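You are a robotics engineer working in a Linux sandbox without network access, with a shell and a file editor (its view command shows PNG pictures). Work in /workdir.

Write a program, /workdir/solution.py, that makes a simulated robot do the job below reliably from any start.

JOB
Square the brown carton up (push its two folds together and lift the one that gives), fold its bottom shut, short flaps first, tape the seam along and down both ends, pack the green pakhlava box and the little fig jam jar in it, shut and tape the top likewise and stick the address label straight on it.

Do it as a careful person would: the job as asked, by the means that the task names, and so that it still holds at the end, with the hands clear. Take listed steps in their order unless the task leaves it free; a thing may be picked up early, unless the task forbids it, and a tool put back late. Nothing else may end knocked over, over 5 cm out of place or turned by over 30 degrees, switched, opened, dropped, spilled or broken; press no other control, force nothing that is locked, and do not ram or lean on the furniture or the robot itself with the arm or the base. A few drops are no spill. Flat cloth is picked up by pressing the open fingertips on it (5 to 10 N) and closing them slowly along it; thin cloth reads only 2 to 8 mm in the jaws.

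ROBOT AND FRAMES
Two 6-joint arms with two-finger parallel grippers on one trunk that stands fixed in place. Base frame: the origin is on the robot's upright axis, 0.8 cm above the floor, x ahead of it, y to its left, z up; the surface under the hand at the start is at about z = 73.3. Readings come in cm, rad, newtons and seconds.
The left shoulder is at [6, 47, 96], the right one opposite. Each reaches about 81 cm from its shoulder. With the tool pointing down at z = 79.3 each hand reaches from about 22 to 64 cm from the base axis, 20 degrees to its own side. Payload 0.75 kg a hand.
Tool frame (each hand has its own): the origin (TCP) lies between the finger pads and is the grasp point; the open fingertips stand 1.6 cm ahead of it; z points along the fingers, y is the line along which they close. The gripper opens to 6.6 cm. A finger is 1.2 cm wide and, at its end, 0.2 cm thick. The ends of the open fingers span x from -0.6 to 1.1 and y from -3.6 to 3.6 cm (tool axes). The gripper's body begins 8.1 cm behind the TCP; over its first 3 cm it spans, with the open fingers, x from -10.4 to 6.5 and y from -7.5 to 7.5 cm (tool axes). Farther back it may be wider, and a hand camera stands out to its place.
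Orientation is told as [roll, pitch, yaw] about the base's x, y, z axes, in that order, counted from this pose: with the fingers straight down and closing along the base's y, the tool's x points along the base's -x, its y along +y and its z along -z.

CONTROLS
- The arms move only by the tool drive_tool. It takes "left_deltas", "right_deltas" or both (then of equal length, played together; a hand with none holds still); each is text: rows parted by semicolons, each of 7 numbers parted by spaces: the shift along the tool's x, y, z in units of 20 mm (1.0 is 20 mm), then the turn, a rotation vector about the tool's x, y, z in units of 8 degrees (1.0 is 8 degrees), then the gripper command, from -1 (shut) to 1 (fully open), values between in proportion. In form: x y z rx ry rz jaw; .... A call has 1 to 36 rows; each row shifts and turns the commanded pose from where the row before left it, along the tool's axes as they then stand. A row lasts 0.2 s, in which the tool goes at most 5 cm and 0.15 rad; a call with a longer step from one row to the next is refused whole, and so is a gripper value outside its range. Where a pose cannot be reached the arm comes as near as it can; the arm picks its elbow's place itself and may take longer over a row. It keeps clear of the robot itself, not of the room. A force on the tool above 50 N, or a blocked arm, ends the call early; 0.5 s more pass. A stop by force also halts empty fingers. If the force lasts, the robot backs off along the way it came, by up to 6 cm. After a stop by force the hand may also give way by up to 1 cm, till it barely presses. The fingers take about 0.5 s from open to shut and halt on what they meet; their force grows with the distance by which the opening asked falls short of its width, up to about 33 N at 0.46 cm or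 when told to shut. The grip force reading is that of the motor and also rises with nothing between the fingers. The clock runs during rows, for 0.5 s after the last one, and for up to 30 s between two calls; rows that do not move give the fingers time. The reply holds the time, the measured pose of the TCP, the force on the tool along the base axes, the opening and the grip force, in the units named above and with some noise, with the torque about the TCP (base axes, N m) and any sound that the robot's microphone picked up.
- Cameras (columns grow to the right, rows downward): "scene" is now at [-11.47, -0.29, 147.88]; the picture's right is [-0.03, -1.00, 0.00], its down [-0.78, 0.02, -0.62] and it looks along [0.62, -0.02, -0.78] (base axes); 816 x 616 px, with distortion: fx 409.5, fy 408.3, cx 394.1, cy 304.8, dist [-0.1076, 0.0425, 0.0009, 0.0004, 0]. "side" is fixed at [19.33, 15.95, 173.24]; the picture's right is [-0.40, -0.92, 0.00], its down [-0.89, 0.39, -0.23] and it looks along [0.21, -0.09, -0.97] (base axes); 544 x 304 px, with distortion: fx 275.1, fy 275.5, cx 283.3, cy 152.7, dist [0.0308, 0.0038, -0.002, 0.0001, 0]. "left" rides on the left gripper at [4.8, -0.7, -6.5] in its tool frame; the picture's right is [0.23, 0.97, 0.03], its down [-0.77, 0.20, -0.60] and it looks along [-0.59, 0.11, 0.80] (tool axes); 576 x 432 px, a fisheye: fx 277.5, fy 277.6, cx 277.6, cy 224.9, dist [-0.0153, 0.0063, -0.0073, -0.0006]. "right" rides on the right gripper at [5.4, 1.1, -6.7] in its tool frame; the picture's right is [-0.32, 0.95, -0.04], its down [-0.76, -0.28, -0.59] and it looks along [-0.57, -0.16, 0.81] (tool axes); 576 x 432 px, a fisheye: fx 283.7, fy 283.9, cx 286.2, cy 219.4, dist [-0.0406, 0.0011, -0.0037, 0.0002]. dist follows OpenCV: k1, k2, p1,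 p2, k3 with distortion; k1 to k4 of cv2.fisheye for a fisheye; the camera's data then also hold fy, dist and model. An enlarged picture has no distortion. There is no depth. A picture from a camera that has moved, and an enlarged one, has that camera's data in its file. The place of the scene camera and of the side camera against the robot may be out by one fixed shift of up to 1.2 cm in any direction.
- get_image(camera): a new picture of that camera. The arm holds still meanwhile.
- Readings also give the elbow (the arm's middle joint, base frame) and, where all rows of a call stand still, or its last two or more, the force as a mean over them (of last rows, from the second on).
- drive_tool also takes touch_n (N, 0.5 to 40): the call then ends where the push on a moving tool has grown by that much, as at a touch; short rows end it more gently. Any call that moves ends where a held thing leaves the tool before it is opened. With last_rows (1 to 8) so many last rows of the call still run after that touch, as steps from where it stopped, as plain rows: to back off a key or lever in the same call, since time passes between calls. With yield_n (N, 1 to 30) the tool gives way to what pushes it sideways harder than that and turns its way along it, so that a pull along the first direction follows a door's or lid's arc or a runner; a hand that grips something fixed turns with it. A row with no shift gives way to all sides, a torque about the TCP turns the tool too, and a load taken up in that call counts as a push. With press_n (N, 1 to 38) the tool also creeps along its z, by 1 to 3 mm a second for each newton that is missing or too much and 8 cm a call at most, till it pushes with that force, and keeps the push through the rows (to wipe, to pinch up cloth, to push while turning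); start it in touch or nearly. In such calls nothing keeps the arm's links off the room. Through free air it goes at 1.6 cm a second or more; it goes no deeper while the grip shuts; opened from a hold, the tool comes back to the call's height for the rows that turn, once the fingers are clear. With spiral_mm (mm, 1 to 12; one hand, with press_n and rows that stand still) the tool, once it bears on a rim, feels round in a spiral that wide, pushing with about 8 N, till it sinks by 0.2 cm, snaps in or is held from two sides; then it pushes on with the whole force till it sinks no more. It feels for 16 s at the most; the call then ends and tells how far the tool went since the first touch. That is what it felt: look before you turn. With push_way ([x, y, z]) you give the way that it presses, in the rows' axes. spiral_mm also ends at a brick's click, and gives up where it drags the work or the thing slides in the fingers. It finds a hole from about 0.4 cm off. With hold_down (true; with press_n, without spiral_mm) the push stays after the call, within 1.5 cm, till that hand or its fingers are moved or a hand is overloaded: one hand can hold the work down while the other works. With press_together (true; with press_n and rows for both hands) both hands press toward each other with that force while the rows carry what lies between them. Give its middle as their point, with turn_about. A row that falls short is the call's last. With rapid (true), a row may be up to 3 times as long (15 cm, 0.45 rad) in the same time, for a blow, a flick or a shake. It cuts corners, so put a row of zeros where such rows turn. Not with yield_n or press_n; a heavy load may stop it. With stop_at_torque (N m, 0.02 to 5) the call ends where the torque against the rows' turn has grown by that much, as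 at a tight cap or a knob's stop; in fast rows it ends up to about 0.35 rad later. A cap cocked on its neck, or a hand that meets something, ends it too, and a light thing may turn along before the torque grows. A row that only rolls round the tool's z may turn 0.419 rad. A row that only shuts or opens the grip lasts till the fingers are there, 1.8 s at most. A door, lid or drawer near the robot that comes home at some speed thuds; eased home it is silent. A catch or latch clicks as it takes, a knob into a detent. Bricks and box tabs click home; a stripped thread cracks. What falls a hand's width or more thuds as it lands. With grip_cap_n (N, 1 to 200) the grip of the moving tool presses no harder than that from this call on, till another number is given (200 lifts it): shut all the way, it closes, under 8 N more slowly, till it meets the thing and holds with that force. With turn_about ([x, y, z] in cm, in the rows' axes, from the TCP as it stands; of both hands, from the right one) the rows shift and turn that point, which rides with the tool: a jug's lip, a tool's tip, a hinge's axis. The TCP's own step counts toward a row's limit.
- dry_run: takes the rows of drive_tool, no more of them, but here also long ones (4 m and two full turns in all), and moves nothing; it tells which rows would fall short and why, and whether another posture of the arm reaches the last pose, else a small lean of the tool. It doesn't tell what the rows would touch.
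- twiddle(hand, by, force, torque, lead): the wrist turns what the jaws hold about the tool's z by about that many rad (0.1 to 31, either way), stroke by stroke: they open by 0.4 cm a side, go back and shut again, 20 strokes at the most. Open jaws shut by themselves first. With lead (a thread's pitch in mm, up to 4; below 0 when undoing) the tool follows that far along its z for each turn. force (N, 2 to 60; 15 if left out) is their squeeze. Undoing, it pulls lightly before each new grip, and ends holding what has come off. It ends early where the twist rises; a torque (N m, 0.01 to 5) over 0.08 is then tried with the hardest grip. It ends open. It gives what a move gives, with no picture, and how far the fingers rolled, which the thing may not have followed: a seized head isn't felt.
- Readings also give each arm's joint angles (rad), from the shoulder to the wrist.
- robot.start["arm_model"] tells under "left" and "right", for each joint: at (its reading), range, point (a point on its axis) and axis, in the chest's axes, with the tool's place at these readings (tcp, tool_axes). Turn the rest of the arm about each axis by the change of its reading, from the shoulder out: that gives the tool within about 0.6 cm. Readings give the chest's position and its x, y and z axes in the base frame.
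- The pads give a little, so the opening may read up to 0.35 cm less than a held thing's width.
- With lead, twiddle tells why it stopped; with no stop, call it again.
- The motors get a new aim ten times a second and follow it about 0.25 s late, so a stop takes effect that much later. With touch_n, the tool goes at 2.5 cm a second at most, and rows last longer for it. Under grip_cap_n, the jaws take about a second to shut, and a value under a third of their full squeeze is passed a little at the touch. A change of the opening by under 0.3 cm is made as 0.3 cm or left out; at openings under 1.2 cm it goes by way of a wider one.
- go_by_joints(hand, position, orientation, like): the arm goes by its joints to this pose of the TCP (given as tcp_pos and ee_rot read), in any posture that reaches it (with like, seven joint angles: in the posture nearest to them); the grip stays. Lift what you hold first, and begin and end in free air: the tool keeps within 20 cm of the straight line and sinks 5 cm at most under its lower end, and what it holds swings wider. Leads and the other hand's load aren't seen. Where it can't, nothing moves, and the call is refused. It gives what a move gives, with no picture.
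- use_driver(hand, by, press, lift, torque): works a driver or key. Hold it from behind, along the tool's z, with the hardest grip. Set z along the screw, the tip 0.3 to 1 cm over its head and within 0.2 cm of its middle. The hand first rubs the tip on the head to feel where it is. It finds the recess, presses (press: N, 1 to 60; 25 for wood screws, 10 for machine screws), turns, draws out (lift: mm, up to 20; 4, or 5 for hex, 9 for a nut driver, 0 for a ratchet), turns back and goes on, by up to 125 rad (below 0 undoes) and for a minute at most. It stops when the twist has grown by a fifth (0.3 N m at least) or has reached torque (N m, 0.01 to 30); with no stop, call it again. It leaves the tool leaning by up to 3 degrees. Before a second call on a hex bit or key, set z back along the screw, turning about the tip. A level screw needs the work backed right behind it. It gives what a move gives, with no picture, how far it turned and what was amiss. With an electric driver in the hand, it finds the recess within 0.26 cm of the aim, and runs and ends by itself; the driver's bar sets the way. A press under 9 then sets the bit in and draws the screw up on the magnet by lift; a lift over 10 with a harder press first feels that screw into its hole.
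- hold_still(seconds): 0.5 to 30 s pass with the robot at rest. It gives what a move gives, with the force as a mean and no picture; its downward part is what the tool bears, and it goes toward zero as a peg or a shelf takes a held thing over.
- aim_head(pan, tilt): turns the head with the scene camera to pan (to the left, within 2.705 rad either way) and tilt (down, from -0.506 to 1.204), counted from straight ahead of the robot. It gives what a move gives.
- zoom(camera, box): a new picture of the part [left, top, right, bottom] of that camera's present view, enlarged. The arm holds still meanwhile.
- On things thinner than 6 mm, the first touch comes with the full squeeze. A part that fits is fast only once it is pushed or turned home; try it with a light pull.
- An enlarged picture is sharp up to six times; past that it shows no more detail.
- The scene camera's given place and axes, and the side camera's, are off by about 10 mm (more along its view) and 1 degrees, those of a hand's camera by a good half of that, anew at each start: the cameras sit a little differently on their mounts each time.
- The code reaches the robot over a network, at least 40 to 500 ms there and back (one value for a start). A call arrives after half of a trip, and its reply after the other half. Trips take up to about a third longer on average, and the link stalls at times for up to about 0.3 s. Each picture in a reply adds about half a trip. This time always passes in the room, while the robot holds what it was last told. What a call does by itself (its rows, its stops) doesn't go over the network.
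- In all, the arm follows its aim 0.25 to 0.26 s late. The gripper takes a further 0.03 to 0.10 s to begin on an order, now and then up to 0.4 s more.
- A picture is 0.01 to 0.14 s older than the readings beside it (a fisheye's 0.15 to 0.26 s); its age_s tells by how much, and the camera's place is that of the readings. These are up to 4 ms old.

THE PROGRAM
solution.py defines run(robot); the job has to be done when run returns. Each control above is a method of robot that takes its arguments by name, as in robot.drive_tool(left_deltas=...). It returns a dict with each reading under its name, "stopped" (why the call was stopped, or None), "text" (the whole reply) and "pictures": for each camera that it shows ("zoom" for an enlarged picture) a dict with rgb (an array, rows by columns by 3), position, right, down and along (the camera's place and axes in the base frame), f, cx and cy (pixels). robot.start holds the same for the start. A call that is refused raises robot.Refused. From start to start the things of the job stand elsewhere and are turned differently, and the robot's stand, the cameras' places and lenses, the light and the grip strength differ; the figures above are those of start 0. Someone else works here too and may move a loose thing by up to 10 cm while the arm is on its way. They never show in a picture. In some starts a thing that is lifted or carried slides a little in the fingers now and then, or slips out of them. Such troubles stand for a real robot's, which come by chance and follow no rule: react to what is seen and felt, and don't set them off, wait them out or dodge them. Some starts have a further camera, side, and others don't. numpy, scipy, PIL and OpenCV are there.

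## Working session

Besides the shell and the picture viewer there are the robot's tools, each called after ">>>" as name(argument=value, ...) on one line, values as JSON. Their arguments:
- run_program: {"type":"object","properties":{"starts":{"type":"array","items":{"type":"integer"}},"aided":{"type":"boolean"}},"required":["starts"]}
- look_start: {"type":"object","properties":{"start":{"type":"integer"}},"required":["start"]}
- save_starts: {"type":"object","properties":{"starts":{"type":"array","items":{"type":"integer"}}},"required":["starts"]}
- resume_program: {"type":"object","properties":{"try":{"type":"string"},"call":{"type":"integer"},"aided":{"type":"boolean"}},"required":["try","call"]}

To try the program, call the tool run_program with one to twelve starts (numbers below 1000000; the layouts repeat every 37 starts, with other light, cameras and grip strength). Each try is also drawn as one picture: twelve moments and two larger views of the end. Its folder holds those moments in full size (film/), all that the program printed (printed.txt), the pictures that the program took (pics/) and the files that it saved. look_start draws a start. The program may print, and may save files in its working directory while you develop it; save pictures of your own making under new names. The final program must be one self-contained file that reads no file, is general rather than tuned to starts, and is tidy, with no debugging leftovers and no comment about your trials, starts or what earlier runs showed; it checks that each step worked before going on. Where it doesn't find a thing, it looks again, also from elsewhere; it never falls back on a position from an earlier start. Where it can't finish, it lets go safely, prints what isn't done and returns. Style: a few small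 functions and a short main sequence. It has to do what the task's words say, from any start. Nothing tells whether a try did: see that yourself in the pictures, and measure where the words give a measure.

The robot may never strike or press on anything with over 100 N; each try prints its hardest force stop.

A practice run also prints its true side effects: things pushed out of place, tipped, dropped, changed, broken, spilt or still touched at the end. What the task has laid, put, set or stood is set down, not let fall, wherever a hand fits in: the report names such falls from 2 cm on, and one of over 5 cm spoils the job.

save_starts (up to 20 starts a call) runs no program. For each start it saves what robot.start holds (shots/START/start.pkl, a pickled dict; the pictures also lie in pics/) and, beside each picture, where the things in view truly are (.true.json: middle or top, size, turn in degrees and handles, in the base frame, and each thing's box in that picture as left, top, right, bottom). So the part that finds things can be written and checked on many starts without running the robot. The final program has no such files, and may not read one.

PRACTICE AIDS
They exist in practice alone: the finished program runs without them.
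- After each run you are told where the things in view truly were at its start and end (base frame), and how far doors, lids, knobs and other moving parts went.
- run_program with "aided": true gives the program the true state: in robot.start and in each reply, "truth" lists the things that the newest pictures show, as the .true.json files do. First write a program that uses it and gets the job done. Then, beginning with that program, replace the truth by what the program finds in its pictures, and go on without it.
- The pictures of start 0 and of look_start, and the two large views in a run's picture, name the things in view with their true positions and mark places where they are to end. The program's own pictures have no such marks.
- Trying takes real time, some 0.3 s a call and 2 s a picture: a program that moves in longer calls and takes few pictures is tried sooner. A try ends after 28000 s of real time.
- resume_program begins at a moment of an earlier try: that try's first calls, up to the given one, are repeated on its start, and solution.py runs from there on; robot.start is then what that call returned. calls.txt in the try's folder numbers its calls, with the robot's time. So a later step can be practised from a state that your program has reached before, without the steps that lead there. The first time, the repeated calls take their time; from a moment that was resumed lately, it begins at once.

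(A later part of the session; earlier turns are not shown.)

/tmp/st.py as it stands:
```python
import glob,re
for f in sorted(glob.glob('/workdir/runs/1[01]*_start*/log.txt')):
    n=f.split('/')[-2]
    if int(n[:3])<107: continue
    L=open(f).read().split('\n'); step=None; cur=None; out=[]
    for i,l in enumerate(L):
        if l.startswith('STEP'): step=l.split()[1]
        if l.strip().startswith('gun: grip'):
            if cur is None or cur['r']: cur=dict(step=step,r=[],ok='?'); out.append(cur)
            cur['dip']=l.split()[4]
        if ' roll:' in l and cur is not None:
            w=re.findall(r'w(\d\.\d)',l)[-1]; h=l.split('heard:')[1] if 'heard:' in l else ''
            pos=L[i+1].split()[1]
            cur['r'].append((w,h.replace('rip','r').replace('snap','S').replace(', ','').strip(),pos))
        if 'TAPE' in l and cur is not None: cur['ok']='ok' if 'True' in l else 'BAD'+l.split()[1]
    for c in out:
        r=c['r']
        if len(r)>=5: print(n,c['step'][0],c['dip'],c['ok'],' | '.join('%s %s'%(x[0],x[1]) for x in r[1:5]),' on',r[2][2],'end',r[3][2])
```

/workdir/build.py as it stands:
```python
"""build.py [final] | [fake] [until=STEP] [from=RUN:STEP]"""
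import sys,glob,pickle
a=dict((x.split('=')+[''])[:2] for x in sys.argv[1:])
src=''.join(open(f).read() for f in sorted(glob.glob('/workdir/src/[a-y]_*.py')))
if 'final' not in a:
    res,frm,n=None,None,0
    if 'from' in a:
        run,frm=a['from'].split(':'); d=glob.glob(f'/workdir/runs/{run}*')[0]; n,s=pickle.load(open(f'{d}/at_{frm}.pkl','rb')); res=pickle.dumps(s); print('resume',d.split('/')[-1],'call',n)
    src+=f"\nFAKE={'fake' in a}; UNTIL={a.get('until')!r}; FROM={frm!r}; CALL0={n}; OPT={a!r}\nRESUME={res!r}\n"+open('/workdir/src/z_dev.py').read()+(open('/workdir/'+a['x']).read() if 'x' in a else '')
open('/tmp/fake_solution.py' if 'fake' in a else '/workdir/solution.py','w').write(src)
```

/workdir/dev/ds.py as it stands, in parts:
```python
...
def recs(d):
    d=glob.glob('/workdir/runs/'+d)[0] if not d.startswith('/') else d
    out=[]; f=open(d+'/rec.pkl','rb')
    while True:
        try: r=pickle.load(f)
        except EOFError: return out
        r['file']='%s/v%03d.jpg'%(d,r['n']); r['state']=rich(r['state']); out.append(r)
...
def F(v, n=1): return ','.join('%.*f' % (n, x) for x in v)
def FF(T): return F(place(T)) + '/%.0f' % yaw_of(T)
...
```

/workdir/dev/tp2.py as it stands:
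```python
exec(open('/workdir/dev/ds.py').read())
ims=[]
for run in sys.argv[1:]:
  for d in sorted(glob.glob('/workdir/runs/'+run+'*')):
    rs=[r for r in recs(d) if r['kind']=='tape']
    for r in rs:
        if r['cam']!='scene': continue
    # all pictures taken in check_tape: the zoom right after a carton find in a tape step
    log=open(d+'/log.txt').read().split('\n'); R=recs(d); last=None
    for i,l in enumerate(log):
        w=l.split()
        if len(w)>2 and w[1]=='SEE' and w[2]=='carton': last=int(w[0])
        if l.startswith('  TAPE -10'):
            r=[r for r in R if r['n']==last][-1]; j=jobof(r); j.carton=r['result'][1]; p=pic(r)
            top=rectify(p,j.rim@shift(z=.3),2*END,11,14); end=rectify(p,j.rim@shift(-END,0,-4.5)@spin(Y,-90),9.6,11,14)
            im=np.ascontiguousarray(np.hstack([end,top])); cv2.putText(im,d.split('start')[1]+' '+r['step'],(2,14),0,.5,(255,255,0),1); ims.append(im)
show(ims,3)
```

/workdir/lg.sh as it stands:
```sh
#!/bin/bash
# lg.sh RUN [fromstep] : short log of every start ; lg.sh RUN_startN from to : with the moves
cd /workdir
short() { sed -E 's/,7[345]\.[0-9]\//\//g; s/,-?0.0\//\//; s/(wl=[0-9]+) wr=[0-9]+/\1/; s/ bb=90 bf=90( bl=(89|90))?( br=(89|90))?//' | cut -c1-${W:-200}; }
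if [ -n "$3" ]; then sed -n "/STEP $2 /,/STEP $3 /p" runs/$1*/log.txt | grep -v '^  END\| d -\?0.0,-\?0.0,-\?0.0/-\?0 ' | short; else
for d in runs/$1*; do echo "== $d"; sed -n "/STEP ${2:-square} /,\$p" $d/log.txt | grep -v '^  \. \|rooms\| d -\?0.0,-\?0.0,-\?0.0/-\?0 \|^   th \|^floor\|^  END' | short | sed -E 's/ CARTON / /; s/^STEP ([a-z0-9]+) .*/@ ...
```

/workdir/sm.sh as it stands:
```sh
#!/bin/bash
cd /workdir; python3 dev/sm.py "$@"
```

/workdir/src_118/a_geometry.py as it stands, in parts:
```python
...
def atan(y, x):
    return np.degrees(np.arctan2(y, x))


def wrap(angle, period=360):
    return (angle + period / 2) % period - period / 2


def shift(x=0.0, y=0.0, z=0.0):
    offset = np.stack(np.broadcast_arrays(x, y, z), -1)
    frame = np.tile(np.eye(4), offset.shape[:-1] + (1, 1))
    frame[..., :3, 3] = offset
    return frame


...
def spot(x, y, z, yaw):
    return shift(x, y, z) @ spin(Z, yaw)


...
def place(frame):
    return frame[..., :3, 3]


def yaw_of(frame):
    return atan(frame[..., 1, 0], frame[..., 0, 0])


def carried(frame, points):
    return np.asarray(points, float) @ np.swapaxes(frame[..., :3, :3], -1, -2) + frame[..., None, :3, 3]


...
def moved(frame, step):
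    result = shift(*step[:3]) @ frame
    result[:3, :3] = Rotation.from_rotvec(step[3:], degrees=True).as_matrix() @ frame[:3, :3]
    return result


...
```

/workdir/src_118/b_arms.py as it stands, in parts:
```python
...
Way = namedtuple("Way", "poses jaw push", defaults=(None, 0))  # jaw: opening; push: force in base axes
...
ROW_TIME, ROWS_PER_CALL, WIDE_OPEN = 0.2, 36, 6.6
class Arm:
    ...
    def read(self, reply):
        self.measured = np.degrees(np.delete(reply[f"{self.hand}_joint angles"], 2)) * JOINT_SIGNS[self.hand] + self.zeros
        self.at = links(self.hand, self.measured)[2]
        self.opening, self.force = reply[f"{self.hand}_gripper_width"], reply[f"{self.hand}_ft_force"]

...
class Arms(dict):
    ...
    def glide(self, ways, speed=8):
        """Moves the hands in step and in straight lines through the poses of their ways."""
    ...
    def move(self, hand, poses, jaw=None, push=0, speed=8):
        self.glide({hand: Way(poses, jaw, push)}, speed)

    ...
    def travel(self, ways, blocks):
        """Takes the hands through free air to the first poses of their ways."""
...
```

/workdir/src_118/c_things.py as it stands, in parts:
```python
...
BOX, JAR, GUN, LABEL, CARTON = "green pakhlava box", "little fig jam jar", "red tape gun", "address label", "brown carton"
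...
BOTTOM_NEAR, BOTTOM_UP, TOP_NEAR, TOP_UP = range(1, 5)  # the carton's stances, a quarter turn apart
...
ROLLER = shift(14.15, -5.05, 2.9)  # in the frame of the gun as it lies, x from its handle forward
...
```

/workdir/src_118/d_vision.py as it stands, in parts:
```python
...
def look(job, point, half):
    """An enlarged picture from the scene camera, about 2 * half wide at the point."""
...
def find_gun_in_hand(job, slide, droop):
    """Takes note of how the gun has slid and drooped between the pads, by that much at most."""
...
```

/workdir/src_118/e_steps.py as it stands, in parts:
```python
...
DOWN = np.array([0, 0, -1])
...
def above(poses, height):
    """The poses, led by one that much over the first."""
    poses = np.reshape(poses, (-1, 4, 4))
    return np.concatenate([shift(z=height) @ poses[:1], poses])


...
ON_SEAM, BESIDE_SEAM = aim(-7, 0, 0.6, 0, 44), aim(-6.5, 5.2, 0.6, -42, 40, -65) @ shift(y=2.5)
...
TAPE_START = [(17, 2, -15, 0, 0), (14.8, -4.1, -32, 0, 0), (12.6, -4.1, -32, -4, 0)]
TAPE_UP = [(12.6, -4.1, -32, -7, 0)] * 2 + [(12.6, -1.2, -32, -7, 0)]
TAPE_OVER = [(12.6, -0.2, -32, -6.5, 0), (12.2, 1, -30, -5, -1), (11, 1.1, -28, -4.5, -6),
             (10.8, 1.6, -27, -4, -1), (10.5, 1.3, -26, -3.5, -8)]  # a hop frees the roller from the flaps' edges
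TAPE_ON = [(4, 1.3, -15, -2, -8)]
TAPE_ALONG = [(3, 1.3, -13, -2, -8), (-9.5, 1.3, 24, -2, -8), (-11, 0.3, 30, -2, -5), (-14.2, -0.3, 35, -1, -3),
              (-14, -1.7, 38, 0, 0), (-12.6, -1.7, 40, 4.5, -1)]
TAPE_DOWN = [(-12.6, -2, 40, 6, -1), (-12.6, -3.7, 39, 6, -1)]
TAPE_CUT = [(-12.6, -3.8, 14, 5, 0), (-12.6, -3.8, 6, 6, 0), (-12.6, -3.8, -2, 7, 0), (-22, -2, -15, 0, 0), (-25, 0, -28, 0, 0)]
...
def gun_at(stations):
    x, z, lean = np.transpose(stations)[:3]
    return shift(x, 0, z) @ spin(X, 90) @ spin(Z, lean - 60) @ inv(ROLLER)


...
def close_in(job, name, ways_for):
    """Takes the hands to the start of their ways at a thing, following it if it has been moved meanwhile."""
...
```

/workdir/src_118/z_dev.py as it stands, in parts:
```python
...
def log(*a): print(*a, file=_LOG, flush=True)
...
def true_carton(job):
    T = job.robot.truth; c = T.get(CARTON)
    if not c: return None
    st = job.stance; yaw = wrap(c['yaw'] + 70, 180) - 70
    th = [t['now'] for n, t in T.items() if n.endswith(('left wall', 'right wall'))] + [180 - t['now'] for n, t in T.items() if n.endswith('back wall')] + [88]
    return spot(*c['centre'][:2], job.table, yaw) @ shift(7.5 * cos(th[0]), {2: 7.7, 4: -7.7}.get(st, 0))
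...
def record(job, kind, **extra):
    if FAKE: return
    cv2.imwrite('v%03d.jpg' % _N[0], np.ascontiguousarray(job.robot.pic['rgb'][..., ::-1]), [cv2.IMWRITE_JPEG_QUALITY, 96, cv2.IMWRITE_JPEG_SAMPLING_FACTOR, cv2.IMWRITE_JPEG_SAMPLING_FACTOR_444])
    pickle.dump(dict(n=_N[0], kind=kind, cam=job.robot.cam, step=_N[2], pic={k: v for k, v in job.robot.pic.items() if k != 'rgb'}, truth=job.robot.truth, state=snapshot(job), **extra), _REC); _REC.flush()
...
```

```bash
cd /workdir; ./sm.sh 118 | cut -c1-600; sed -i 's/if int(n\[:3\])<107/if int(n[:3])<118/' /tmp/st.py; sed -i "s/r\[1:5\]/r[0:6]/; s/r\[2\]\[2\]/r[3][2]/; s/'end',r\[3\]\[2\]/'end',r[4][2]/" /tmp/st.py; python3 /tmp/st.py; cp /tmp/st.py dev/st.py
```

```text
== 118_start21 work 43.0,-14.0/-59 pack 35.8,-2.0/-59 edge 29.0,-5.0/1 table 73.95 | q b1.61 j1.42 l1.53 g1.05 c0.88 tape 0.19 err b0.5 j1.6 l1.1 g1.0 c4.9
   views aside@61 jar s 0.0; aside@62 jar l 1.76; t1@115 carton s 0.62; btape@213 gun s 0.68; t3@271 carton s 0.67; ttape@436 gun s 0.64; ttape@436 gun s 0.65; ttape@438 gun s 0.78; ttape@438 gun s 0.58
   moved t2@261 carton -1.2,-4.5/-4; jar@317 jar 4.1,1.4/-0
    no tape at -11; btape: RETRY the tape does not run down both ends; no tape at -10; ttape: RETRY the tape does not cover the seam; LABEL -0.1,0.6,-0.8 0.98; press: DONE 498 t=1274
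== 118_start85 work 43.0,-14.0/-59 pack 35.8,-2.0/-59 edge 30.1,-5.0/-5 table 73.07 | q b1.71 j1.6 l1.56 g1.1 c1.06 tape 0.24 err b0.6 j0.6 l1.1 g0.8 c4.7
   views room@64 gun s 0.57; room@75 gun s 0.81; t1@117 carton s 0.61; btape@176 gun s 0.65; btape@207 gun s 0.75; t3@231 carton s 0.67; ttape@358 gun s 0.7; ttape@386 gun s 0.61
   moved t2@221 carton -0.8,-4.2/0
    LABEL 0.3,0.4,-0.6 0.99; press: DONE 416 t=1152
== 118_start95 work 43.0,-14.0/-59 pack 35.8,-2.0/-59 edge 29.0,-5.0/1 table 73.79 | q b1.61 j1.64 l1.55 g1.11 c0.89 tape 0.18 err b0.5 j0.6 l1.0 g1.0 c4.6
   views aside@62 jar s 0.0; aside@63 jar l 1.64; t1@114 carton s 0.6; t3@233 carton s 0.56
   moved t2@223 carton -1.1,-4.2/-3
    LABEL 0.3,0.6,0.1 0.98; press: DONE 419 t=1127
== 118_start112 work 43.0,-14.0/-59 pack 35.8,-2.0/-59 edge 26.8,-5.0/5 table 73.74 | q b1.68 j1.42 l1.6 g0.92 c1.03 tape 0.24 err b0.4 j0.2 l0.2 g0.6 c4.6
   views t1@119 carton s 0.38; t3@230 carton s 0.54
   moved t2@220 carton -0.9,-4.4/-1
    LABEL 0.2,0.4,-0.4 0.98; press: DONE 403 t=1069
== 118_start114 work 43.0,-14.0/-59 pack 35.8,-2.0/-59 edge 24.0,-5.0/4 table 74.31 | q b1.67 j1.3 l1.29 g0.86 c0.73 tape 0.19 err b0.6 j0.6 l1.0 g0.6 c5.2
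   views btape@215 gun s 0.33; t3@270 carton s 0.65
   moved t1@107 carton 1.9,4.9/-0; bfar@137 carton -1.3,1.8/9; bnear@149 carton -3.0,-3.1/-14; btape@192 gun 0.8,6.1/-11; btape@192 gun 0.4,7.5/-0; btape@193 gun 0.8,6.1/-11; t2@260 carton -0.7,-4.1/-4
    btape: RETRY stopped in row 21 (right hand): the held thing left the tool; no tape at 10; btape: RETRY the tape does not cover the seam; LABEL 0.7,1.0,-2.8 0.99; press: DONE 448 t=1181
== 118_start116 work 40.0,-12.0/-56 pack 34.4,-3.7/-56 edge 22.7,-5.0/1 table 74.40 | q b1.65 j1.3 l1.58 g1.09 c0.75 tape 0.23 err b0.4 j0.4 l0.4 g0.3 c7.5
   views t1@104 carton s 0.52
   moved btape@193 carton -0.6,1.1/8; t2@206 carton -1.3,-4.4/-2; t3@216 carton 1.4,5.0/1
    LABEL -0.0,0.6,0.5 0.99; press: DONE 395 t=1058
== 118_start119 work 40.0,-10.0/-53 pack 34.0,-2.0/-53 edge 23.0,-5.0/-2 table 74.77 | q b1.67 j1.79 l1.58 g1.22 c1.03 tape 0.22 err b0.7 j0.5 l0.9 g0.9 c4.7
   views t1@105 carton s 0.63; t3@218 carton s 0.61
   moved t2@208 carton -0.8,-4.6/-0
    LABEL -0.3,0.5,-0.3 1.00; press: DONE 397 t=1011
== 118_start123 work 40.0,-14.0/-56 pack 33.3,-4.1/-56 edge 23.5,-5.0/0 table 74.40 | q b1.65 j1.42 l1.51 g1.07 c1.07 tape 0.19 err b0.4 j0.5 l0.9 g0.9 c5.5
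   views t1@107 carton s 0.58; t3@220 carton s 0.69
   moved t2@210 carton -0.9,-4.4/-1
    LABEL -0.1,0.2,0.0 0.98; press: DONE 397 t=1058
== 118_start124 work 43.0,-14.0/-59 pack 36.8,-3.7/-59 edge 31.9,-5.0/1 table 74.90 | q b1.69 j1.02 l1.17 g0.99 c0.9 tape 0.23 err b1.1 j2.2 l1.2 g1.4 c5.1
   views survey@38 label s 0.93; t1@113 carton s 0.56; btape@227 gun s 0.65; btape@269 gun s 0.65; btape@279 gun s 0.68; btape@327 gun s 0.71; jar@427 jar s 0.86; jar@428 jar l 1.0; jar@430 jar s 0.98; jar@432 jar l 1.73; jar@436 jar s 0.88; jar@437 jar l 1.02; ttape@551 gun s 0.65; ttape@561 gun s 0.66
   moved btape@279 gun -0.2,-4.3/1; btape@280 gun -0.1,-4.4/1; t2@378 carton -1.1,-4.3/-2; t3@388 carton 1.5,5.3/-1
    bshort: RETRY stopped in row 4 (right hand): the force on the tool passed its limit at 50 N ; no tape at -11; btape: RETRY the tape does not run down both ends; no tape at -11; btape: RETRY the tape does not run down both ends; btape: RETRY stopped in row 8 (right hand): the held thing left the tool; no tape at -11; btape: RETRY the tape does not run down both ends; no tape at -10; ttape: RETRY the tape does not cover the seam; ttape: RETRY stopped in row 7 (right hand): the held thing left the tool; LABEL 0.2,0.6,-1.1 1.00; press: DONE 624 t=1544
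== 118_start134 work 40.0,-14.0/-56 pack 33.3,-4.1/-56 edge 25.9,-5.0/-4 table 74.36 | q b1.86 j1.88 l1.5 g1.23 c1.17 tape 0.26 err b1.0 j1.0 l1.5 g0.4 c0.9
   views survey@38 label s 0.92; t1@109 carton s 0.57; btape@208 gun s 0.81; btape@228 gun s 0.22; btape@228 gun s 0.28; btape@234 gun s 0.33; btape@234 gun s 0.29; btape@236 gun r 0.14; btape@236 gun r 0.34; btape@240 gun s 0.22; btape@240 gun s 0.32; btape@242 gun s 0.32; btape@242 gun s 0.3; btape@244 gun r -0.26; btape@244 gun r 0.29; btape@248 gun s 0.21; btape@248 gun s 0.32; btape@250 gun s 0.31; btape@250 gun s 0.27; btape@252 gun r -0.16; btape@252 gun r 0.35
    no tape at -11; btape: RETRY the tape does not run down both ends; btape: RETRY stopped in row 11 (right hand): the held thing left the tool; btape: RETRY the red tape gun is not to be seen; btape: RETRY the red tape gun is not to be seen; btape: RETRY the red tape gun is not to be seen; btape: FAILED btape Trouble(Trouble('the tape does not run down both ends')) [('attempt', 1565)]
118_start112 b 70 ok 2.2  | 2.4 rr | 2.2 rr | 2.2 rr | 2.2 rrrrr | 2.2 r  on 2.1,0.2,1.1 end -14.1,-0.2,-1.9
118_start112 t 73 ok 2.2  | 2.3 rr | 2.2 rr | 2.2 rr | 2.4 rrrrr | 2.2 r  on 2.5,-0.1,1.3 end -12.6,-0.2,-0.6
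118_start114 b 60 BAD10 2.2  | 2.4  | 2.2 r | 2.2 rr | 2.4 rrrr | 2.3 r  on 3.0,0.1,1.3 end -12.3,-0.1,-0.7
118_start114 b 39 ok 2.2  | 2.3 rr | 2.2 r | 2.2 rr | 2.3 rrrr | 2.2 r  on 2.6,-0.3,0.9 end -12.4,0.2,-0.1
118_start114 t 39 ok 2.2  | 2.3 rr | 2.2 r | 2.2 rr | 2.2 rrrr | 2.2 r  on 2.8,0.0,1.1 end -13.3,-0.0,-1.2
118_start116 b 41 ok 2.2  | 2.3 rr | 2.2 rr | 2.2 rr | 2.3 rrrr | 2.2 r  on 3.1,-0.1,1.3 end -11.8,0.3,0.3
118_start116 t 40 ok 2.2 r | 2.3 r | 2.2 rrr | 2.2 rr | 2.3 rrrr | 2.2 r  on 3.2,0.3,1.6 end -12.0,0.5,0.4
118_start119 b 57 ok 2.2 r | 2.3 r | 2.2 rr | 2.2 rr | 2.2 rrrrr | 2.2 r  on 2.8,0.2,1.2 end -13.9,0.1,-1.3
118_start119 t 73 ok 2.2 r | 2.3 r | 2.2 rr | 2.2 rr | 2.2 rrrrr | 2.2 r  on 3.0,0.1,1.3 end -13.3,-0.4,-2.4
118_start123 b 73 ok 2.2  | 2.3 rr | 2.2 rr | 2.2 rr | 2.3 rrrrr | 2.2 r  on 2.5,0.1,1.1 end -12.2,0.3,-0.3
118_start123 t 73 ok 2.2 r | 2.2 r | 2.2 rr | 2.2 rr | 2.2 rrrrr | 2.2 r  on 3.0,-0.0,1.2 end -13.4,-0.7,-2.4
118_start124 b 66 BAD-11 2.2 r | 2.4 r | 2.2 rr | 2.2 rr | 2.2 rrrr | 2.2   on 2.7,-0.0,1.1 end -13.4,-0.4,-2.0
118_start124 b 71 BAD-11 2.2 r | 2.4 r | 2.2 rr | 2.2 rr | 2.2 rrr | 2.2 Sr  on 2.5,-0.2,1.2 end -13.5,-0.3,-2.0
118_start124 b 67 BAD-11 2.2 r | 2.3 r | 2.2 rr | 2.2 r | 2.2 rrS | 2.2   on 3.3,-0.6,1.3 end -13.3,-1.0,-1.7
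118_start124 b 72 ok 2.2 r | 2.3 r | 2.2 rr | 2.2 rr | 2.2 rrrr | 2.2 r  on 3.0,0.3,1.4 end -13.4,-0.1,-1.6
118_start124 t 73 BAD-10 2.2  | 2.3 rr | 2.2 rr | 2.2 rr | 2.3 rrrr | 2.2 Sr  on 3.3,0.2,1.4 end -12.6,-0.0,-1.1
118_start124 t 73 ok 2.2 r | 2.3 r | 2.2 rr | 2.2 rr | 2.3 rrrrr | 2.2 r  on 3.0,0.9,1.4 end -12.1,0.7,-0.3
118_start134 b 75 BAD-11 2.2 r | 2.3 rr | 2.2 rrr | 2.2 rrr | 2.2 rrrr | 2.2   on 2.2,-0.0,1.2 end -13.8,-0.3,-1.9
118_start21 b 71 BAD-11 2.2 r | 2.3 r | 2.2 rr | 2.2 rr | 2.3 rrrrr | 2.2   on 2.5,-0.1,0.9 end -12.3,0.1,-0.8
118_start21 b 70 ok 2.2 r | 2.3 r | 2.2 rr | 2.2 r | 2.3 rrrrr | 2.2 r  on 2.6,0.0,0.7 end -12.3,0.2,-0.9
118_start21 t 72 BAD-10 2.2 r | 2.3 r | 2.2 rr | 2.2 rr | 2.4 rr | 2.2 Sr  on 2.5,-0.4,0.8 end -11.7,-0.3,-1.1
118_start21 t 72 ok 2.2 r | 2.3 r | 2.2 rr | 2.2 rr | 2.2 rrrr | 2.3 r  on 2.6,-0.4,0.8 end -13.0,-0.4,-1.7
118_start85 b 70 ok 2.2 r | 2.2 r | 2.2 rr | 2.2 rr | 2.2 rrrrr | 2.2 r  on 2.9,0.2,1.1 end -13.4,-0.2,-2.2
118_start85 t 71 ok 2.2 r | 2.2 r | 2.2 rr | 2.2 rr | 2.2 rrrrr | 2.2 r  on 2.9,0.3,1.5 end -13.9,-0.7,-1.7
118_start95 b 71 ok 2.2 r | 2.3 r | 2.2 rrr | 2.2 rr | 2.3 rrrr | 2.2 r  on 2.2,-0.0,0.9 end -13.0,-0.0,-1.1
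118_start95 t 39 ok 2.2  | 2.2 rr | 2.2 rr | 2.2 rr | 2.2 rrrrr | 2.2 r  on 3.0,-0.2,1.1 end -12.8,-0.1,-1.6
```

```bash
cd /workdir; for s in 134 124 21; do echo == $s; W=170 ./lg.sh 118_start$s btape t2 | grep -E "roll:|roller|TAPE|RETRY|gun:" | sed 's/l e=.* r e=/e=/; s/roll:1366//; s/heard: //' | cut -c1-120 | paste -sd' ' | sed 's/  \. /\n/g; s/  gun/\ngun/g' | grep -vE "roller (12|10|11|8|7|-0|-2[0-9])\." | head -24; done
```

```text
== 134

170 take_gun:1324 r e=0.1,0.0,0.2 r0 F=-4,2,4 w5.3 
gun: grip -3.2,-1.8,1.0 dip 74 true -0.2,0.3,-0.7 
gun: grip -3.2,-1.8,1.8 dip 75 true -0.2,0.3,-0.1 
185  e=-0.5,0.7,-0.1 r3 F=-3,-6,3 w2.2 rip, rip, rip     roller 2.2,-0.0,1.2 q 49,-12,120,81,-17,-89 
187  e=-1.4,0.9,-0.9 r6 F=0,-10,-3 w2.2 rip, rip, rip, rip     roller -13.8,-0.3,-1.9 q 89,27,88,88,-64,-120 
188  e=0.5,-0.5,-0.3 r2 F=-2,17,-8 w2.2     roller -12.3,-0.2,-2.4 q 90,39,80,86,-72,-131 
189  e=0.2,-0.3,0.1 r1 F=-3,3,1 w2.2     roller -12.2,-0.1,-3.5 q 90,40,81,84,-72,-129 
190  e=0.3,-0.5,-0.2 r2 F=-3,14,-7 w2.2     roller -11.9,-0.3,-3.9 q 86,23,94,88,-62,-111 
191  e=0.2,-0.5,0.1 r2 F=-1,14,-5 w2.2 snap     roller -11.8,-0.2,-3.6 q 83,18,99,88,-58,-105 
212 take_gun:1324 r e=-0.0,0.1,0.1 r0 F=-4,2,4 w5.6 
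gun: grip -3.2,-1.8,1.0 dip 75 true -0.1,0.2,-0.7 
gun: grip -3.0,-1.8,1.5 dip 75 true -0.1,0.3,-0.3 
224  e=0.0,0.0,0.0 r0 F=1,0,-0 w0.0 thud stopped in row 11 (right hand): the held thing left the tool; the commande     roller 14.8,0.2,-2.7 q 17,-7,125,-53,-20,46 RETRY stopped in row 11 (right hand): the held thing left the tool; the commanded pose is now the measured one RETRY the red tape gun is not to be seen RETRY the red tape gun is not to be seen RETRY the red tape gun is not to be seen
== 124

190 take_gun:1324 r e=-0.1,0.0,0.2 r0 F=-8,2,3 w5.5 
gun: grip -3.0,-1.8,1.1 dip 67 true 0.0,-0.3,-0.8 
gun: grip -2.9,-1.8,1.3 dip 66 true 0.0,-0.4,-0.5 
205  e=-0.3,0.5,-0.2 r2 F=-4,-6,3 w2.2 rip, rip     roller 2.7,-0.0,1.1 q 48,-8,110,-55,20,47 
207  e=-1.2,0.7,-0.9 r6 F=0,-12,-4 w2.2 rip, rip, rip, rip     roller -13.4,-0.4,-2.0 q 88,30,79,-83,68,51 
208  e=0.6,-0.5,-0.2 r2 F=-3,20,-8 w2.2     roller -12.1,-0.1,-2.3 q 90,42,71,-88,76,41 
209  e=0.3,-0.4,0.2 r2 F=-4,6,2 w2.2     roller -12.1,-0.2,-3.5 q 90,43,72,-88,75,42 
210  e=0.5,-0.6,-0.0 r2 F=-2,16,-6 w2.2     roller -11.6,-0.3,-3.7 q 84,25,86,-81,63,58 
211  e=0.2,-0.5,0.1 r2 F=-4,15,-3 w2.2 snap     roller -11.7,-0.3,-3.7 q 82,20,90,-80,58,63 
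231 take_gun:1324 r e=-0.2,0.0,0.1 r0 F=-7,2,3 w5.4 
gun: grip -3.1,-1.8,1.0 dip 71 true -0.2,-0.3,-0.7 
gun: grip -2.8,-1.8,1.1 dip 71 true -0.0,-0.3,-0.6 
246  e=-0.5,0.5,-0.0 r2 F=-3,-6,2 w2.2 rip, rip     roller 2.5,-0.2,1.2 q 47,-8,114,-77,15,68 
248  e=-1.2,0.7,-1.0 r7 F=0,-12,-4 w2.2 rip, rip, rip     roller -13.5,-0.3,-2.0 q 87,28,85,-88,63,57 
249  e=0.5,-0.5,-0.4 r2 F=-2,18,-8 w2.2 snap, rip     roller -12.2,-0.3,-2.4 q 89,40,77,-92,72,46 
250  e=0.1,-0.4,0.2 r2 F=-3,6,2 w2.2     roller -12.2,-0.3,-3.3 q 89,41,78,-93,72,47 
251  e=0.3,-0.5,-0.0 r2 F=-2,15,-6 w2.2 rip     roller -11.8,-0.4,-3.6 q 84,24,90,-88,60,63 
252  e=-0.1,-0.5,0.1 r2 F=-3,16,-4 w2.2 snap     roller -11.8,-0.5,-3.5 q 82,19,95,-88,56,69 
273 take_gun:1324 r e=-0.3,0.0,0.3 r1 F=-7,1,4 w5.6 RETRY stopped in row 8 (right hand): the held thing left the tool; the commanded pose is now the measured one 
285 take_gun:1324 r e=-0.1,0.0,0.1 r0 F=-7,3,4 w5.5 
gun: grip -3.0,-1.8,1.1 dip 67 true -0.3,-0.3,-0.8 
gun: grip -2.6,-1.8,1.3 dip 67 true 0.0,-0.3,-0.6 
301  e=-0.0,0.2,0.1 r2 F=-1,-5,2 w2.2 rip     roller 3.3,-0.6,1.3 q 47,-9,112,-59,18,49 
== 21

176 take_gun:1324 r e=0.2,-0.0,0.2 r0 F=-7,1,2 w5.6 
gun: grip -3.1,-1.8,1.0 dip 72 true -0.6,0.0,0.1 
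gun: grip -3.0,-1.8,1.3 dip 71 true -0.5,-0.0,0.5 
191  e=-0.3,0.6,-0.4 r2 F=-3,-5,1 w2.2 rip, rip     roller 2.5,-0.1,0.9 q 48,-6,114,99,-19,-106 
193  e=-0.7,0.7,-0.1 r3 F=0,-10,1 w2.3 rip, rip, rip, rip, rip     roller -12.3,0.1,-0.8 q 86,32,79,92,-66,-128 
194  e=0.7,-0.6,-0.1 r2 F=-1,20,-9 w2.2     roller -12.0,-0.0,-2.6 q 87,44,71,89,-73,-136 
195  e=0.5,-0.4,0.5 r1 F=-3,5,2 w2.2     roller -12.0,0.1,-3.5 q 87,45,72,88,-72,-135 
196  e=0.6,-0.6,-0.0 r2 F=-1,16,-6 w2.2 snap     roller -11.6,-0.1,-4.1 q 82,28,86,93,-61,-116 
217 take_gun:1324 r e=0.2,-0.0,0.3 r0 F=-6,1,3 w5.6 
gun: grip -3.1,-1.8,1.0 dip 69 true -0.5,0.1,0.1 
gun: grip -3.1,-1.8,1.5 dip 70 true -0.6,-0.0,0.5 
232  e=-0.2,0.6,-0.5 r3 F=-3,-6,-1 w2.2 rip     roller 2.6,0.0,0.7 q 49,-7,113,-76,21,70 
234  e=-0.8,0.7,-0.2 r3 F=-0,-9,0 w2.3 rip, rip, rip, rip, rip     roller -12.3,0.2,-0.9 q 86,34,75,-86,68,50 
235  e=0.8,-0.6,-0.2 r2 F=-1,19,-8 w2.2 rip     roller -11.8,0.1,-2.7 q 87,47,65,-89,75,41 
236  e=0.5,-0.5,0.1 r2 F=-4,7,0 w2.2 rip     roller -11.7,0.0,-3.8 q 88,48,67,-90,75,42 
237  e=0.5,-0.8,-0.1 r2 F=-0,16,-7 w2.2     roller -11.4,-0.3,-4.3 q 83,30,83,-84,64,61 
238  e=0.4,-0.6,0.0 r2 F=-1,16,-5 w2.3 snap     roller -11.4,-0.2,-4.1 q 81,24,88,-84,59,67 
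```

View /workdir/runs/118_start134/film.png

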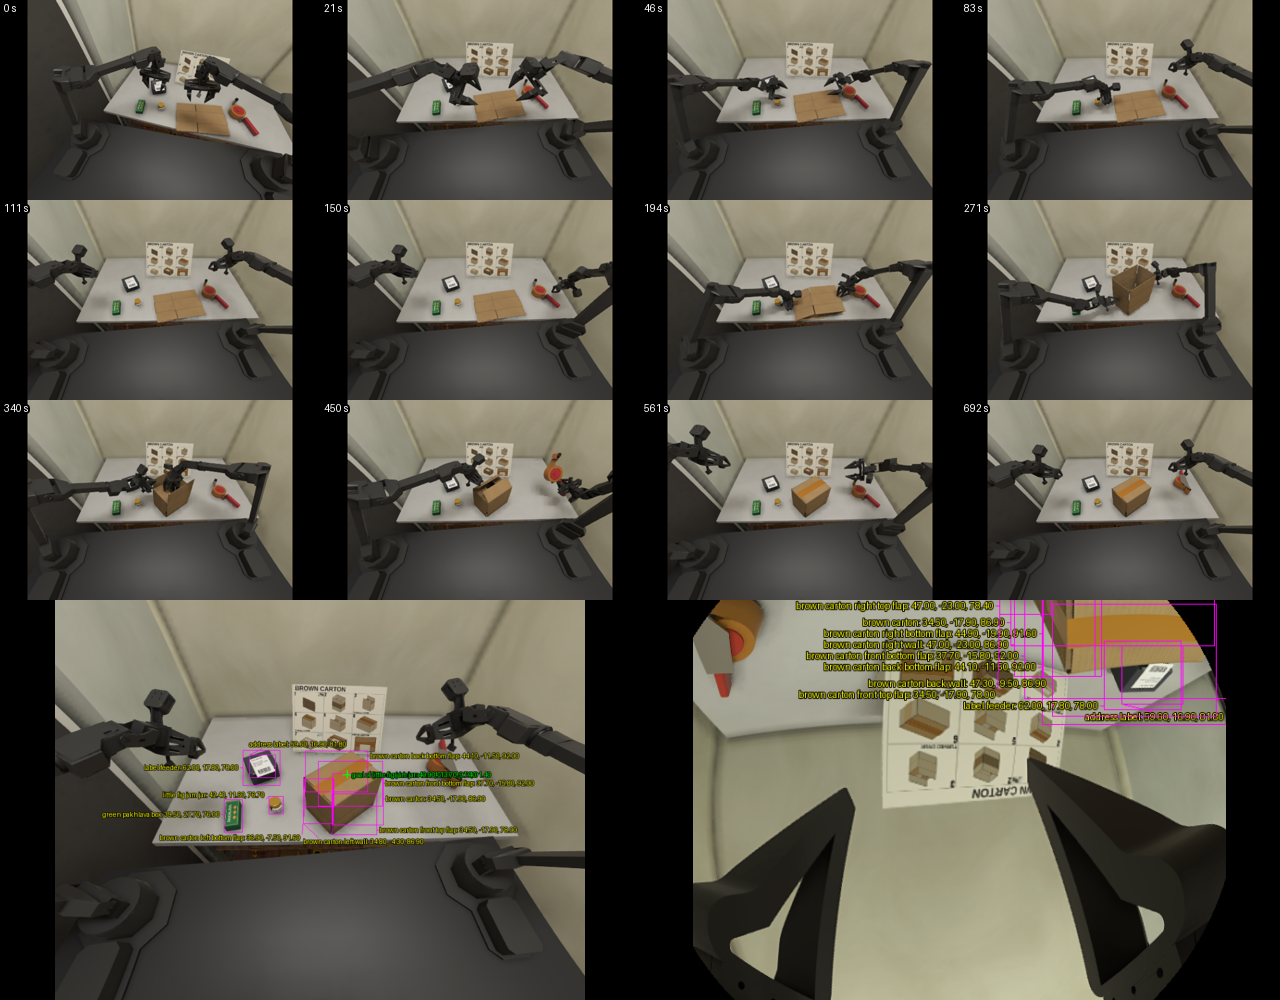

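```bash
cd /workdir; python3 dev/tp2.py 118_start124 118_start134 118_start21 118_start114; cat > dev/st2.py <<'EOF'
import glob,re,sys
for f in sorted(sum([glob.glob('/workdir/runs/%s_start*/log.txt'%r) for r in sys.argv[1:]],[])):
    n=f.split('/')[-2]
    L=open(f).read().split('\n'); step=None; cur=None; out=[]
    for i,l in enumerate(L):
        if l.startswith('STEP'): step=l.split()[1]
        if l.strip().startswith('gun: grip'):
            if cur is None or cur['r']: cur=dict(step=step,r=[],ok='?'); out.append(cur)
            cur['dip']=l.split()[4]
        if ' roll:' in l and cur is not None:
            w=re.findall(r'w(\d\.\d)',l)[-1]; h=l.split('heard:')[1] if 'heard:' in l else ''
            cur['r'].append((w,h.replace('rip','r').replace('snap','S').replace(', ','').strip(),L[i+1].split()[1],re.findall(r'F=(\S+)',l)[-1],re.findall(r' r(\d+) ',l)[-1]))
        if 'TAPE' in l and cur is not None: cur['ok']='ok    ' if 'True' in l else 'BAD'+l.split()[1]
    for c in out:
        r=c['r']
        if len(r)>=7: print(n[9:].ljust(3),c['step'][0],c['dip'],c['ok'],' | '.join('%s r%s F%s w%s %s'%(x[2],x[4],x[3],x[0],x[1]) for x in r[4:7]))
EOF
python3 dev/st2.py 118
```

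```text
112 b 70 ok     -14.1,-0.2,-1.9 r7 F-1,-10,-3 w2.2 rrrrr | -13.1,0.3,-2.3 r3 F-2,10,-2 w2.2 r | -13.1,-0.0,-3.9 r2 F-4,-10,-0 w2.2 r
112 t 73 ok     -12.6,-0.2,-0.6 r4 F0,-10,4 w2.4 rrrrr | -12.4,0.2,-2.2 r1 F-2,18,-12 w2.2 r | -12.4,-0.0,-3.3 r1 F-3,4,1 w2.2 
114 b 60 BAD10 -12.3,-0.1,-0.7 r3 F-0,-14,-2 w2.4 rrrr | -12.0,0.1,-1.8 r2 F-1,-11,-1 w2.3 r | -11.9,-0.3,-3.4 r2 F-1,2,-0 w2.3 r
114 b 39 ok     -12.4,0.2,-0.1 r3 F-0,1,3 w2.3 rrrr | -12.6,-0.2,-1.9 r2 F-2,2,-0 w2.2 r | -12.1,-0.6,-3.5 r1 F-4,-2,1 w2.3 r
114 t 39 ok     -13.3,-0.0,-1.2 r5 F-0,-4,-2 w2.2 rrrr | -12.4,0.1,-1.6 r2 F-2,3,-0 w2.2 r | -12.1,-0.3,-3.5 r2 F-3,-2,1 w2.2 r
116 b 41 ok     -11.8,0.3,0.3 r2 F0,-10,2 w2.3 rrrr | -12.8,-0.1,-2.0 r2 F-1,-10,-2 w2.2 r | -12.0,-0.4,-3.6 r1 F-3,-3,-1 w2.2 
116 t 40 ok     -12.0,0.5,0.4 r2 F1,-12,2 w2.3 rrrr | -12.8,-0.2,-1.5 r2 F-2,-9,-0 w2.2 r | -12.6,-0.6,-3.8 r1 F-4,-4,-1 w2.2 r
119 b 57 ok     -13.9,0.1,-1.3 r6 F-1,-2,-2 w2.2 rrrrr | -12.5,0.2,-1.8 r2 F-1,-1,-1 w2.2 r | -12.1,-0.2,-3.7 r2 F-3,6,-1 w2.2 r
119 t 73 ok     -13.3,-0.4,-2.4 r7 F0,-9,-1 w2.2 rrrrr | -11.4,0.1,-2.2 r2 F-2,17,-11 w2.2 r | -11.4,-0.0,-3.9 r2 F-2,-1,-0 w2.2 r
123 b 73 ok     -12.2,0.3,-0.3 r3 F1,-10,2 w2.3 rrrrr | -12.3,0.2,-2.7 r2 F-2,18,-8 w2.2 r | -12.3,0.0,-3.9 r1 F-3,7,1 w2.2 r
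123 t 73 ok     -13.4,-0.7,-2.4 r7 F0,-10,-1 w2.2 rrrrr | -11.4,-0.1,-2.1 r2 F-1,16,-11 w2.2 r | -11.4,-0.0,-3.8 r2 F-2,-1,-0 w2.2 r
124 b 66 BAD-11 -13.4,-0.4,-2.0 r6 F0,-12,-4 w2.2 rrrr | -12.1,-0.1,-2.3 r2 F-3,20,-8 w2.2  | -12.1,-0.2,-3.5 r2 F-4,6,2 w2.2 
124 b 71 BAD-11 -13.5,-0.3,-2.0 r7 F0,-12,-4 w2.2 rrr | -12.2,-0.3,-2.4 r2 F-2,18,-8 w2.2 Sr | -12.2,-0.3,-3.3 r2 F-3,6,2 w2.2 
124 b 67 BAD-11 -13.3,-1.0,-1.7 r6 F-0,-11,-5 w2.2 rrS | -12.3,-0.8,-2.0 r2 F-4,19,-8 w2.2  | -11.9,-1.0,-2.8 r2 F-5,8,2 w2.2 
124 b 72 ok     -13.4,-0.1,-1.6 r6 F0,-12,-4 w2.2 rrrr | -12.2,0.1,-1.8 r2 F-2,18,-8 w2.2 r | -11.6,0.0,-2.3 r2 F-6,9,3 w2.3 
124 t 73 BAD-10 -12.6,-0.0,-1.1 r4 F-1,-11,1 w2.3 rrrr | -11.9,0.3,-1.7 r2 F0,18,-8 w2.2 Sr | -11.8,0.2,-3.6 r1 F-3,-2,2 w2.2 r
124 t 73 ok     -12.1,0.7,-0.3 r3 F-0,-11,3 w2.3 rrrrr | -12.1,0.7,-2.0 r2 F-1,19,-10 w2.2 r | -12.0,0.7,-2.9 r2 F-6,7,2 w2.2 
134 b 75 BAD-11 -13.8,-0.3,-1.9 r6 F0,-10,-3 w2.2 rrrr | -12.3,-0.2,-2.4 r2 F-2,17,-8 w2.2  | -12.2,-0.1,-3.5 r1 F-3,3,1 w2.2 
21  b 71 BAD-11 -12.3,0.1,-0.8 r3 F0,-10,1 w2.3 rrrrr | -12.0,-0.0,-2.6 r2 F-1,20,-9 w2.2  | -12.0,0.1,-3.5 r1 F-3,5,2 w2.2 
21  b 70 ok     -12.3,0.2,-0.9 r3 F-0,-9,0 w2.3 rrrrr | -11.8,0.1,-2.7 r2 F-1,19,-8 w2.2 r | -11.7,0.0,-3.8 r2 F-4,7,0 w2.2 r
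21  t 72 BAD-10 -11.7,-0.3,-1.1 r3 F-1,-10,3 w2.4 rr | -11.3,-0.1,-2.7 r2 F-0,19,-11 w2.2 Sr | -11.2,-0.1,-3.9 r2 F-2,2,0 w2.2 r
21  t 72 ok     -13.0,-0.4,-1.7 r5 F-1,-8,1 w2.2 rrrr | -11.1,0.0,-2.8 r2 F2,19,-12 w2.3 r | -11.1,-0.1,-3.8 r2 F-4,2,1 w2.2 r
85  b 70 ok     -13.4,-0.2,-2.2 r6 F-2,-12,-4 w2.2 rrrrr | -11.9,0.1,-2.1 r2 F-1,19,-9 w2.2 r | -11.9,-0.1,-3.5 r1 F-4,6,2 w2.2 
85  t 71 ok     -13.9,-0.7,-1.7 r7 F-1,-8,-4 w2.2 rrrrr | -12.2,0.1,-2.0 r2 F0,20,-12 w2.2 r | -12.3,-0.1,-3.7 r1 F-4,1,-0 w2.2 r
95  b 71 ok     -13.0,-0.0,-1.1 r4 F-1,-7,1 w2.3 rrrr | -11.9,-0.1,-2.7 r2 F-0,15,-9 w2.2 r | -11.9,0.0,-3.8 r2 F-4,3,0 w2.2 r
95  t 39 ok     -12.8,-0.1,-1.6 r4 F-2,-16,-3 w2.2 rrrrr | -12.3,-0.1,-1.8 r2 F-2,-5,0 w2.2 r | -12.2,-0.4,-3.6 r1 F-3,-1,0 w2.2 r
```

View /workdir/m.png

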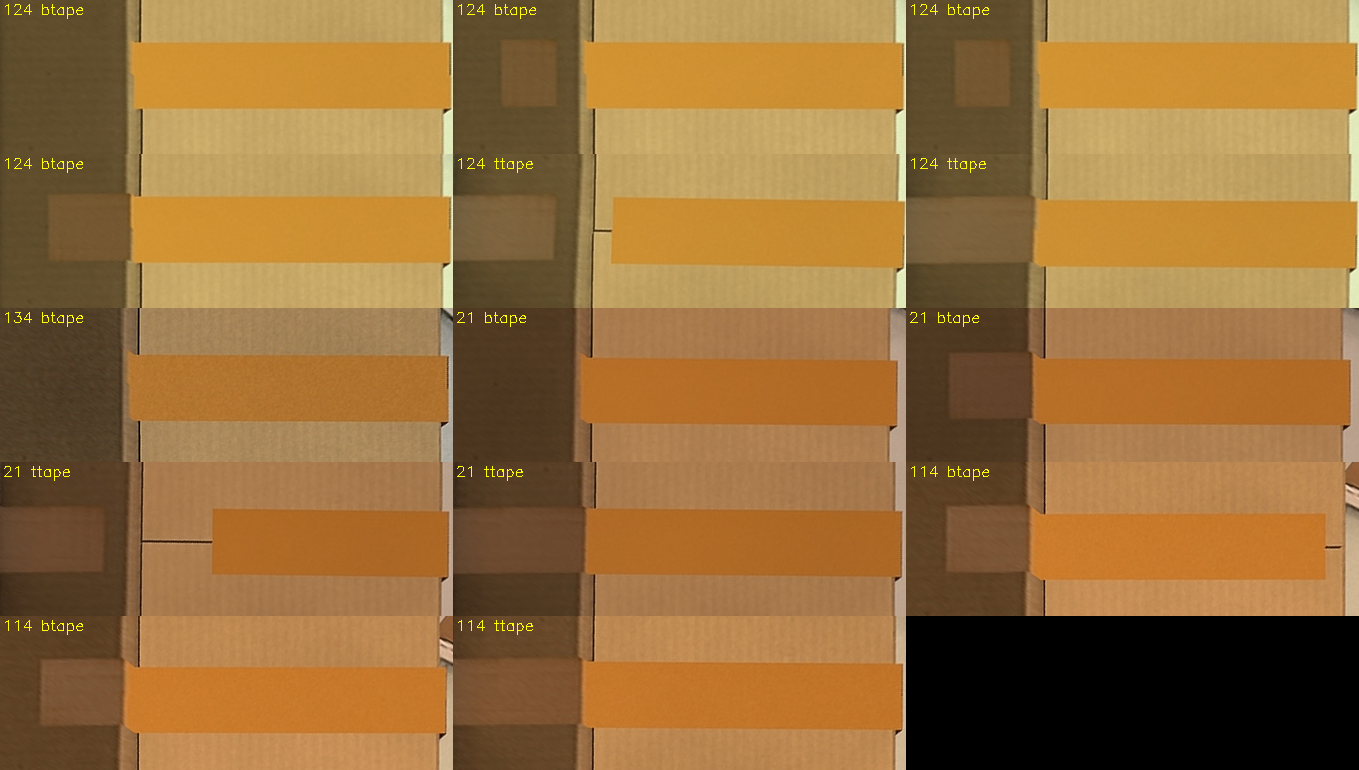

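```bash
cd /workdir && python3 - <<'EOF'
exec(open('/workdir/dev/ds.py').read())
for d in ('118_start124','118_start112','118_start85','118_start123'):
  for r in recs(d):
    t=r['truth'].get(GUN)
    if t and t.get('tilt',0)<3: print(carried(inv(spot(*t['centre'],t['yaw'])),t['handles'])); break
EOF
cat > dev/x119.py <<'EOF'

def true_gun(t, guess):
    def miss(v):
        G = moved(guess, [0, 0, 0, *v]); G[:3, 3] = t['centre']
        return [*(carried(G, [HANDLE])[0] - t['handles'][0]) / 0.05, wrap(yaw_of(G) - t['yaw'], 360) * np.hypot(*G[:2, 0]) / 0.3, (np.degrees(np.arccos(G[2, 2])) - t.get('tilt', 0)) / 0.3]
    G = moved(guess, [0, 0, 0, *least_squares(miss, np.zeros(3)).x]); G[:3, 3] = t['centre']
    return G @ shift(z=-2.9)
HANDLE = (-9.35, -1.75, 0)
def gun_text(G):
    return '%s lean %.0f tilt %.0f steer %.0f' % (F(place(G @ ROLLER)), atan(G[2, 0], G[0, 0]) + 60, np.degrees(np.arcsin(G[2, 2])), np.degrees(np.arcsin(G[0, 2])))
def peek(job):
    arm = job.arms[RIGHT]
    look(job, place(arm.at @ arm.nose), 17); record(job, 'peek')
    t, c = job.robot.truth.get(GUN), job.robot.truth.get(CARTON)
    G = arm.at @ inv(arm.load.grip)
    if t and c:
        C = true_carton(job); C[2, 3] = c['centre'][2] + 5.0
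        if job.stance == BOTTOM_UP: C[2, 3] = c['centre'][2] + 5.1
        log('     peek', _N[0], 'TRUE', gun_text(inv(C) @ true_gun(t, G)), ' READ', gun_text(inv(job.rim) @ G), ' carton', FF(inv(job.rim) @ C), c.get('tilt'))
def lay_tape(job):
    def roll(stations, speed=4):
        push = np.array(stations)[:, 3:] @ seam[:3, [X, Z]].T
        arms.glide({RIGHT: Way(seam @ gun_at(stations) @ arm.load.grip, push=push),
                    LEFT: Way([arms[LEFT].pose] * len(push), push=18 * DOWN - push * (0.5, 0.5, 0))}, speed)
        log('    st', stations[-1]); peek(job)
        return place(inv(seam) @ arm.at @ arm.nose)[[X, Z]] - stations[-1][:2]
    def to_seam(_):
        return {RIGHT: Way(job.rim @ gun_at(TAPE_START + TAPE_OVER + TAPE_ALONG) @ arm.load.grip),
                LEFT: Way(job.rim @ above(ON_SEAM, 7), WIDE_OPEN)}
    arms, arm, snaps = job.arms, job.arms[RIGHT], []
    close_in(job, CARTON, to_seam)
    for slide, droop in ((0, 50), (2.5, 20)):
        find_gun_in_hand(job, slide, droop)
        job.travel(to_seam(job.carton))
    arms.move(LEFT, job.rim @ above(ON_SEAM, 6), push=np.outer([0, 18], DOWN), speed=6)
    seam = job.rim; peek(job)
    seam = seam @ shift(0.7 * roll(TAPE_START, 3)[0])
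    roll(TAPE_UP, 3)
    roll(TAPE_OVER, 1.2)
    seam = seam @ shift(z=roll(TAPE_ON)[1]); log('  seam', FF(inv(job.rim) @ seam))
    arms.move(LEFT, job.rim @ [shift(-3, 0, 5) @ ON_SEAM, shift(-2, 1.5, 5.5) @ BESIDE_SEAM, BESIDE_SEAM], 5, np.outer([0, 0, 18], DOWN))
    for st in [TAPE_ALONG[0], (-3, 1.3, 5, -2, -8)] + TAPE_ALONG[1:] + TAPE_DOWN + [(-12.6, -3.7, 39, 10, -1), (-12.6, -3.7, 39, 14, -1), (-12.6, -3.8, 28, 10, 0)] + TAPE_CUT[:1]:
        roll([st])
    raise KeyError('stop')
EOF
python3 build.py from=118_start124:btape x=dev/x119.py
```

```text
[[-9.36 -1.78  0.  ]]
[[-9.35 -1.71  0.  ]]
[[-9.38 -1.73  0.  ]]
[[-9.37 -1.65  0.  ]]
resume 118_start124 call 185
```

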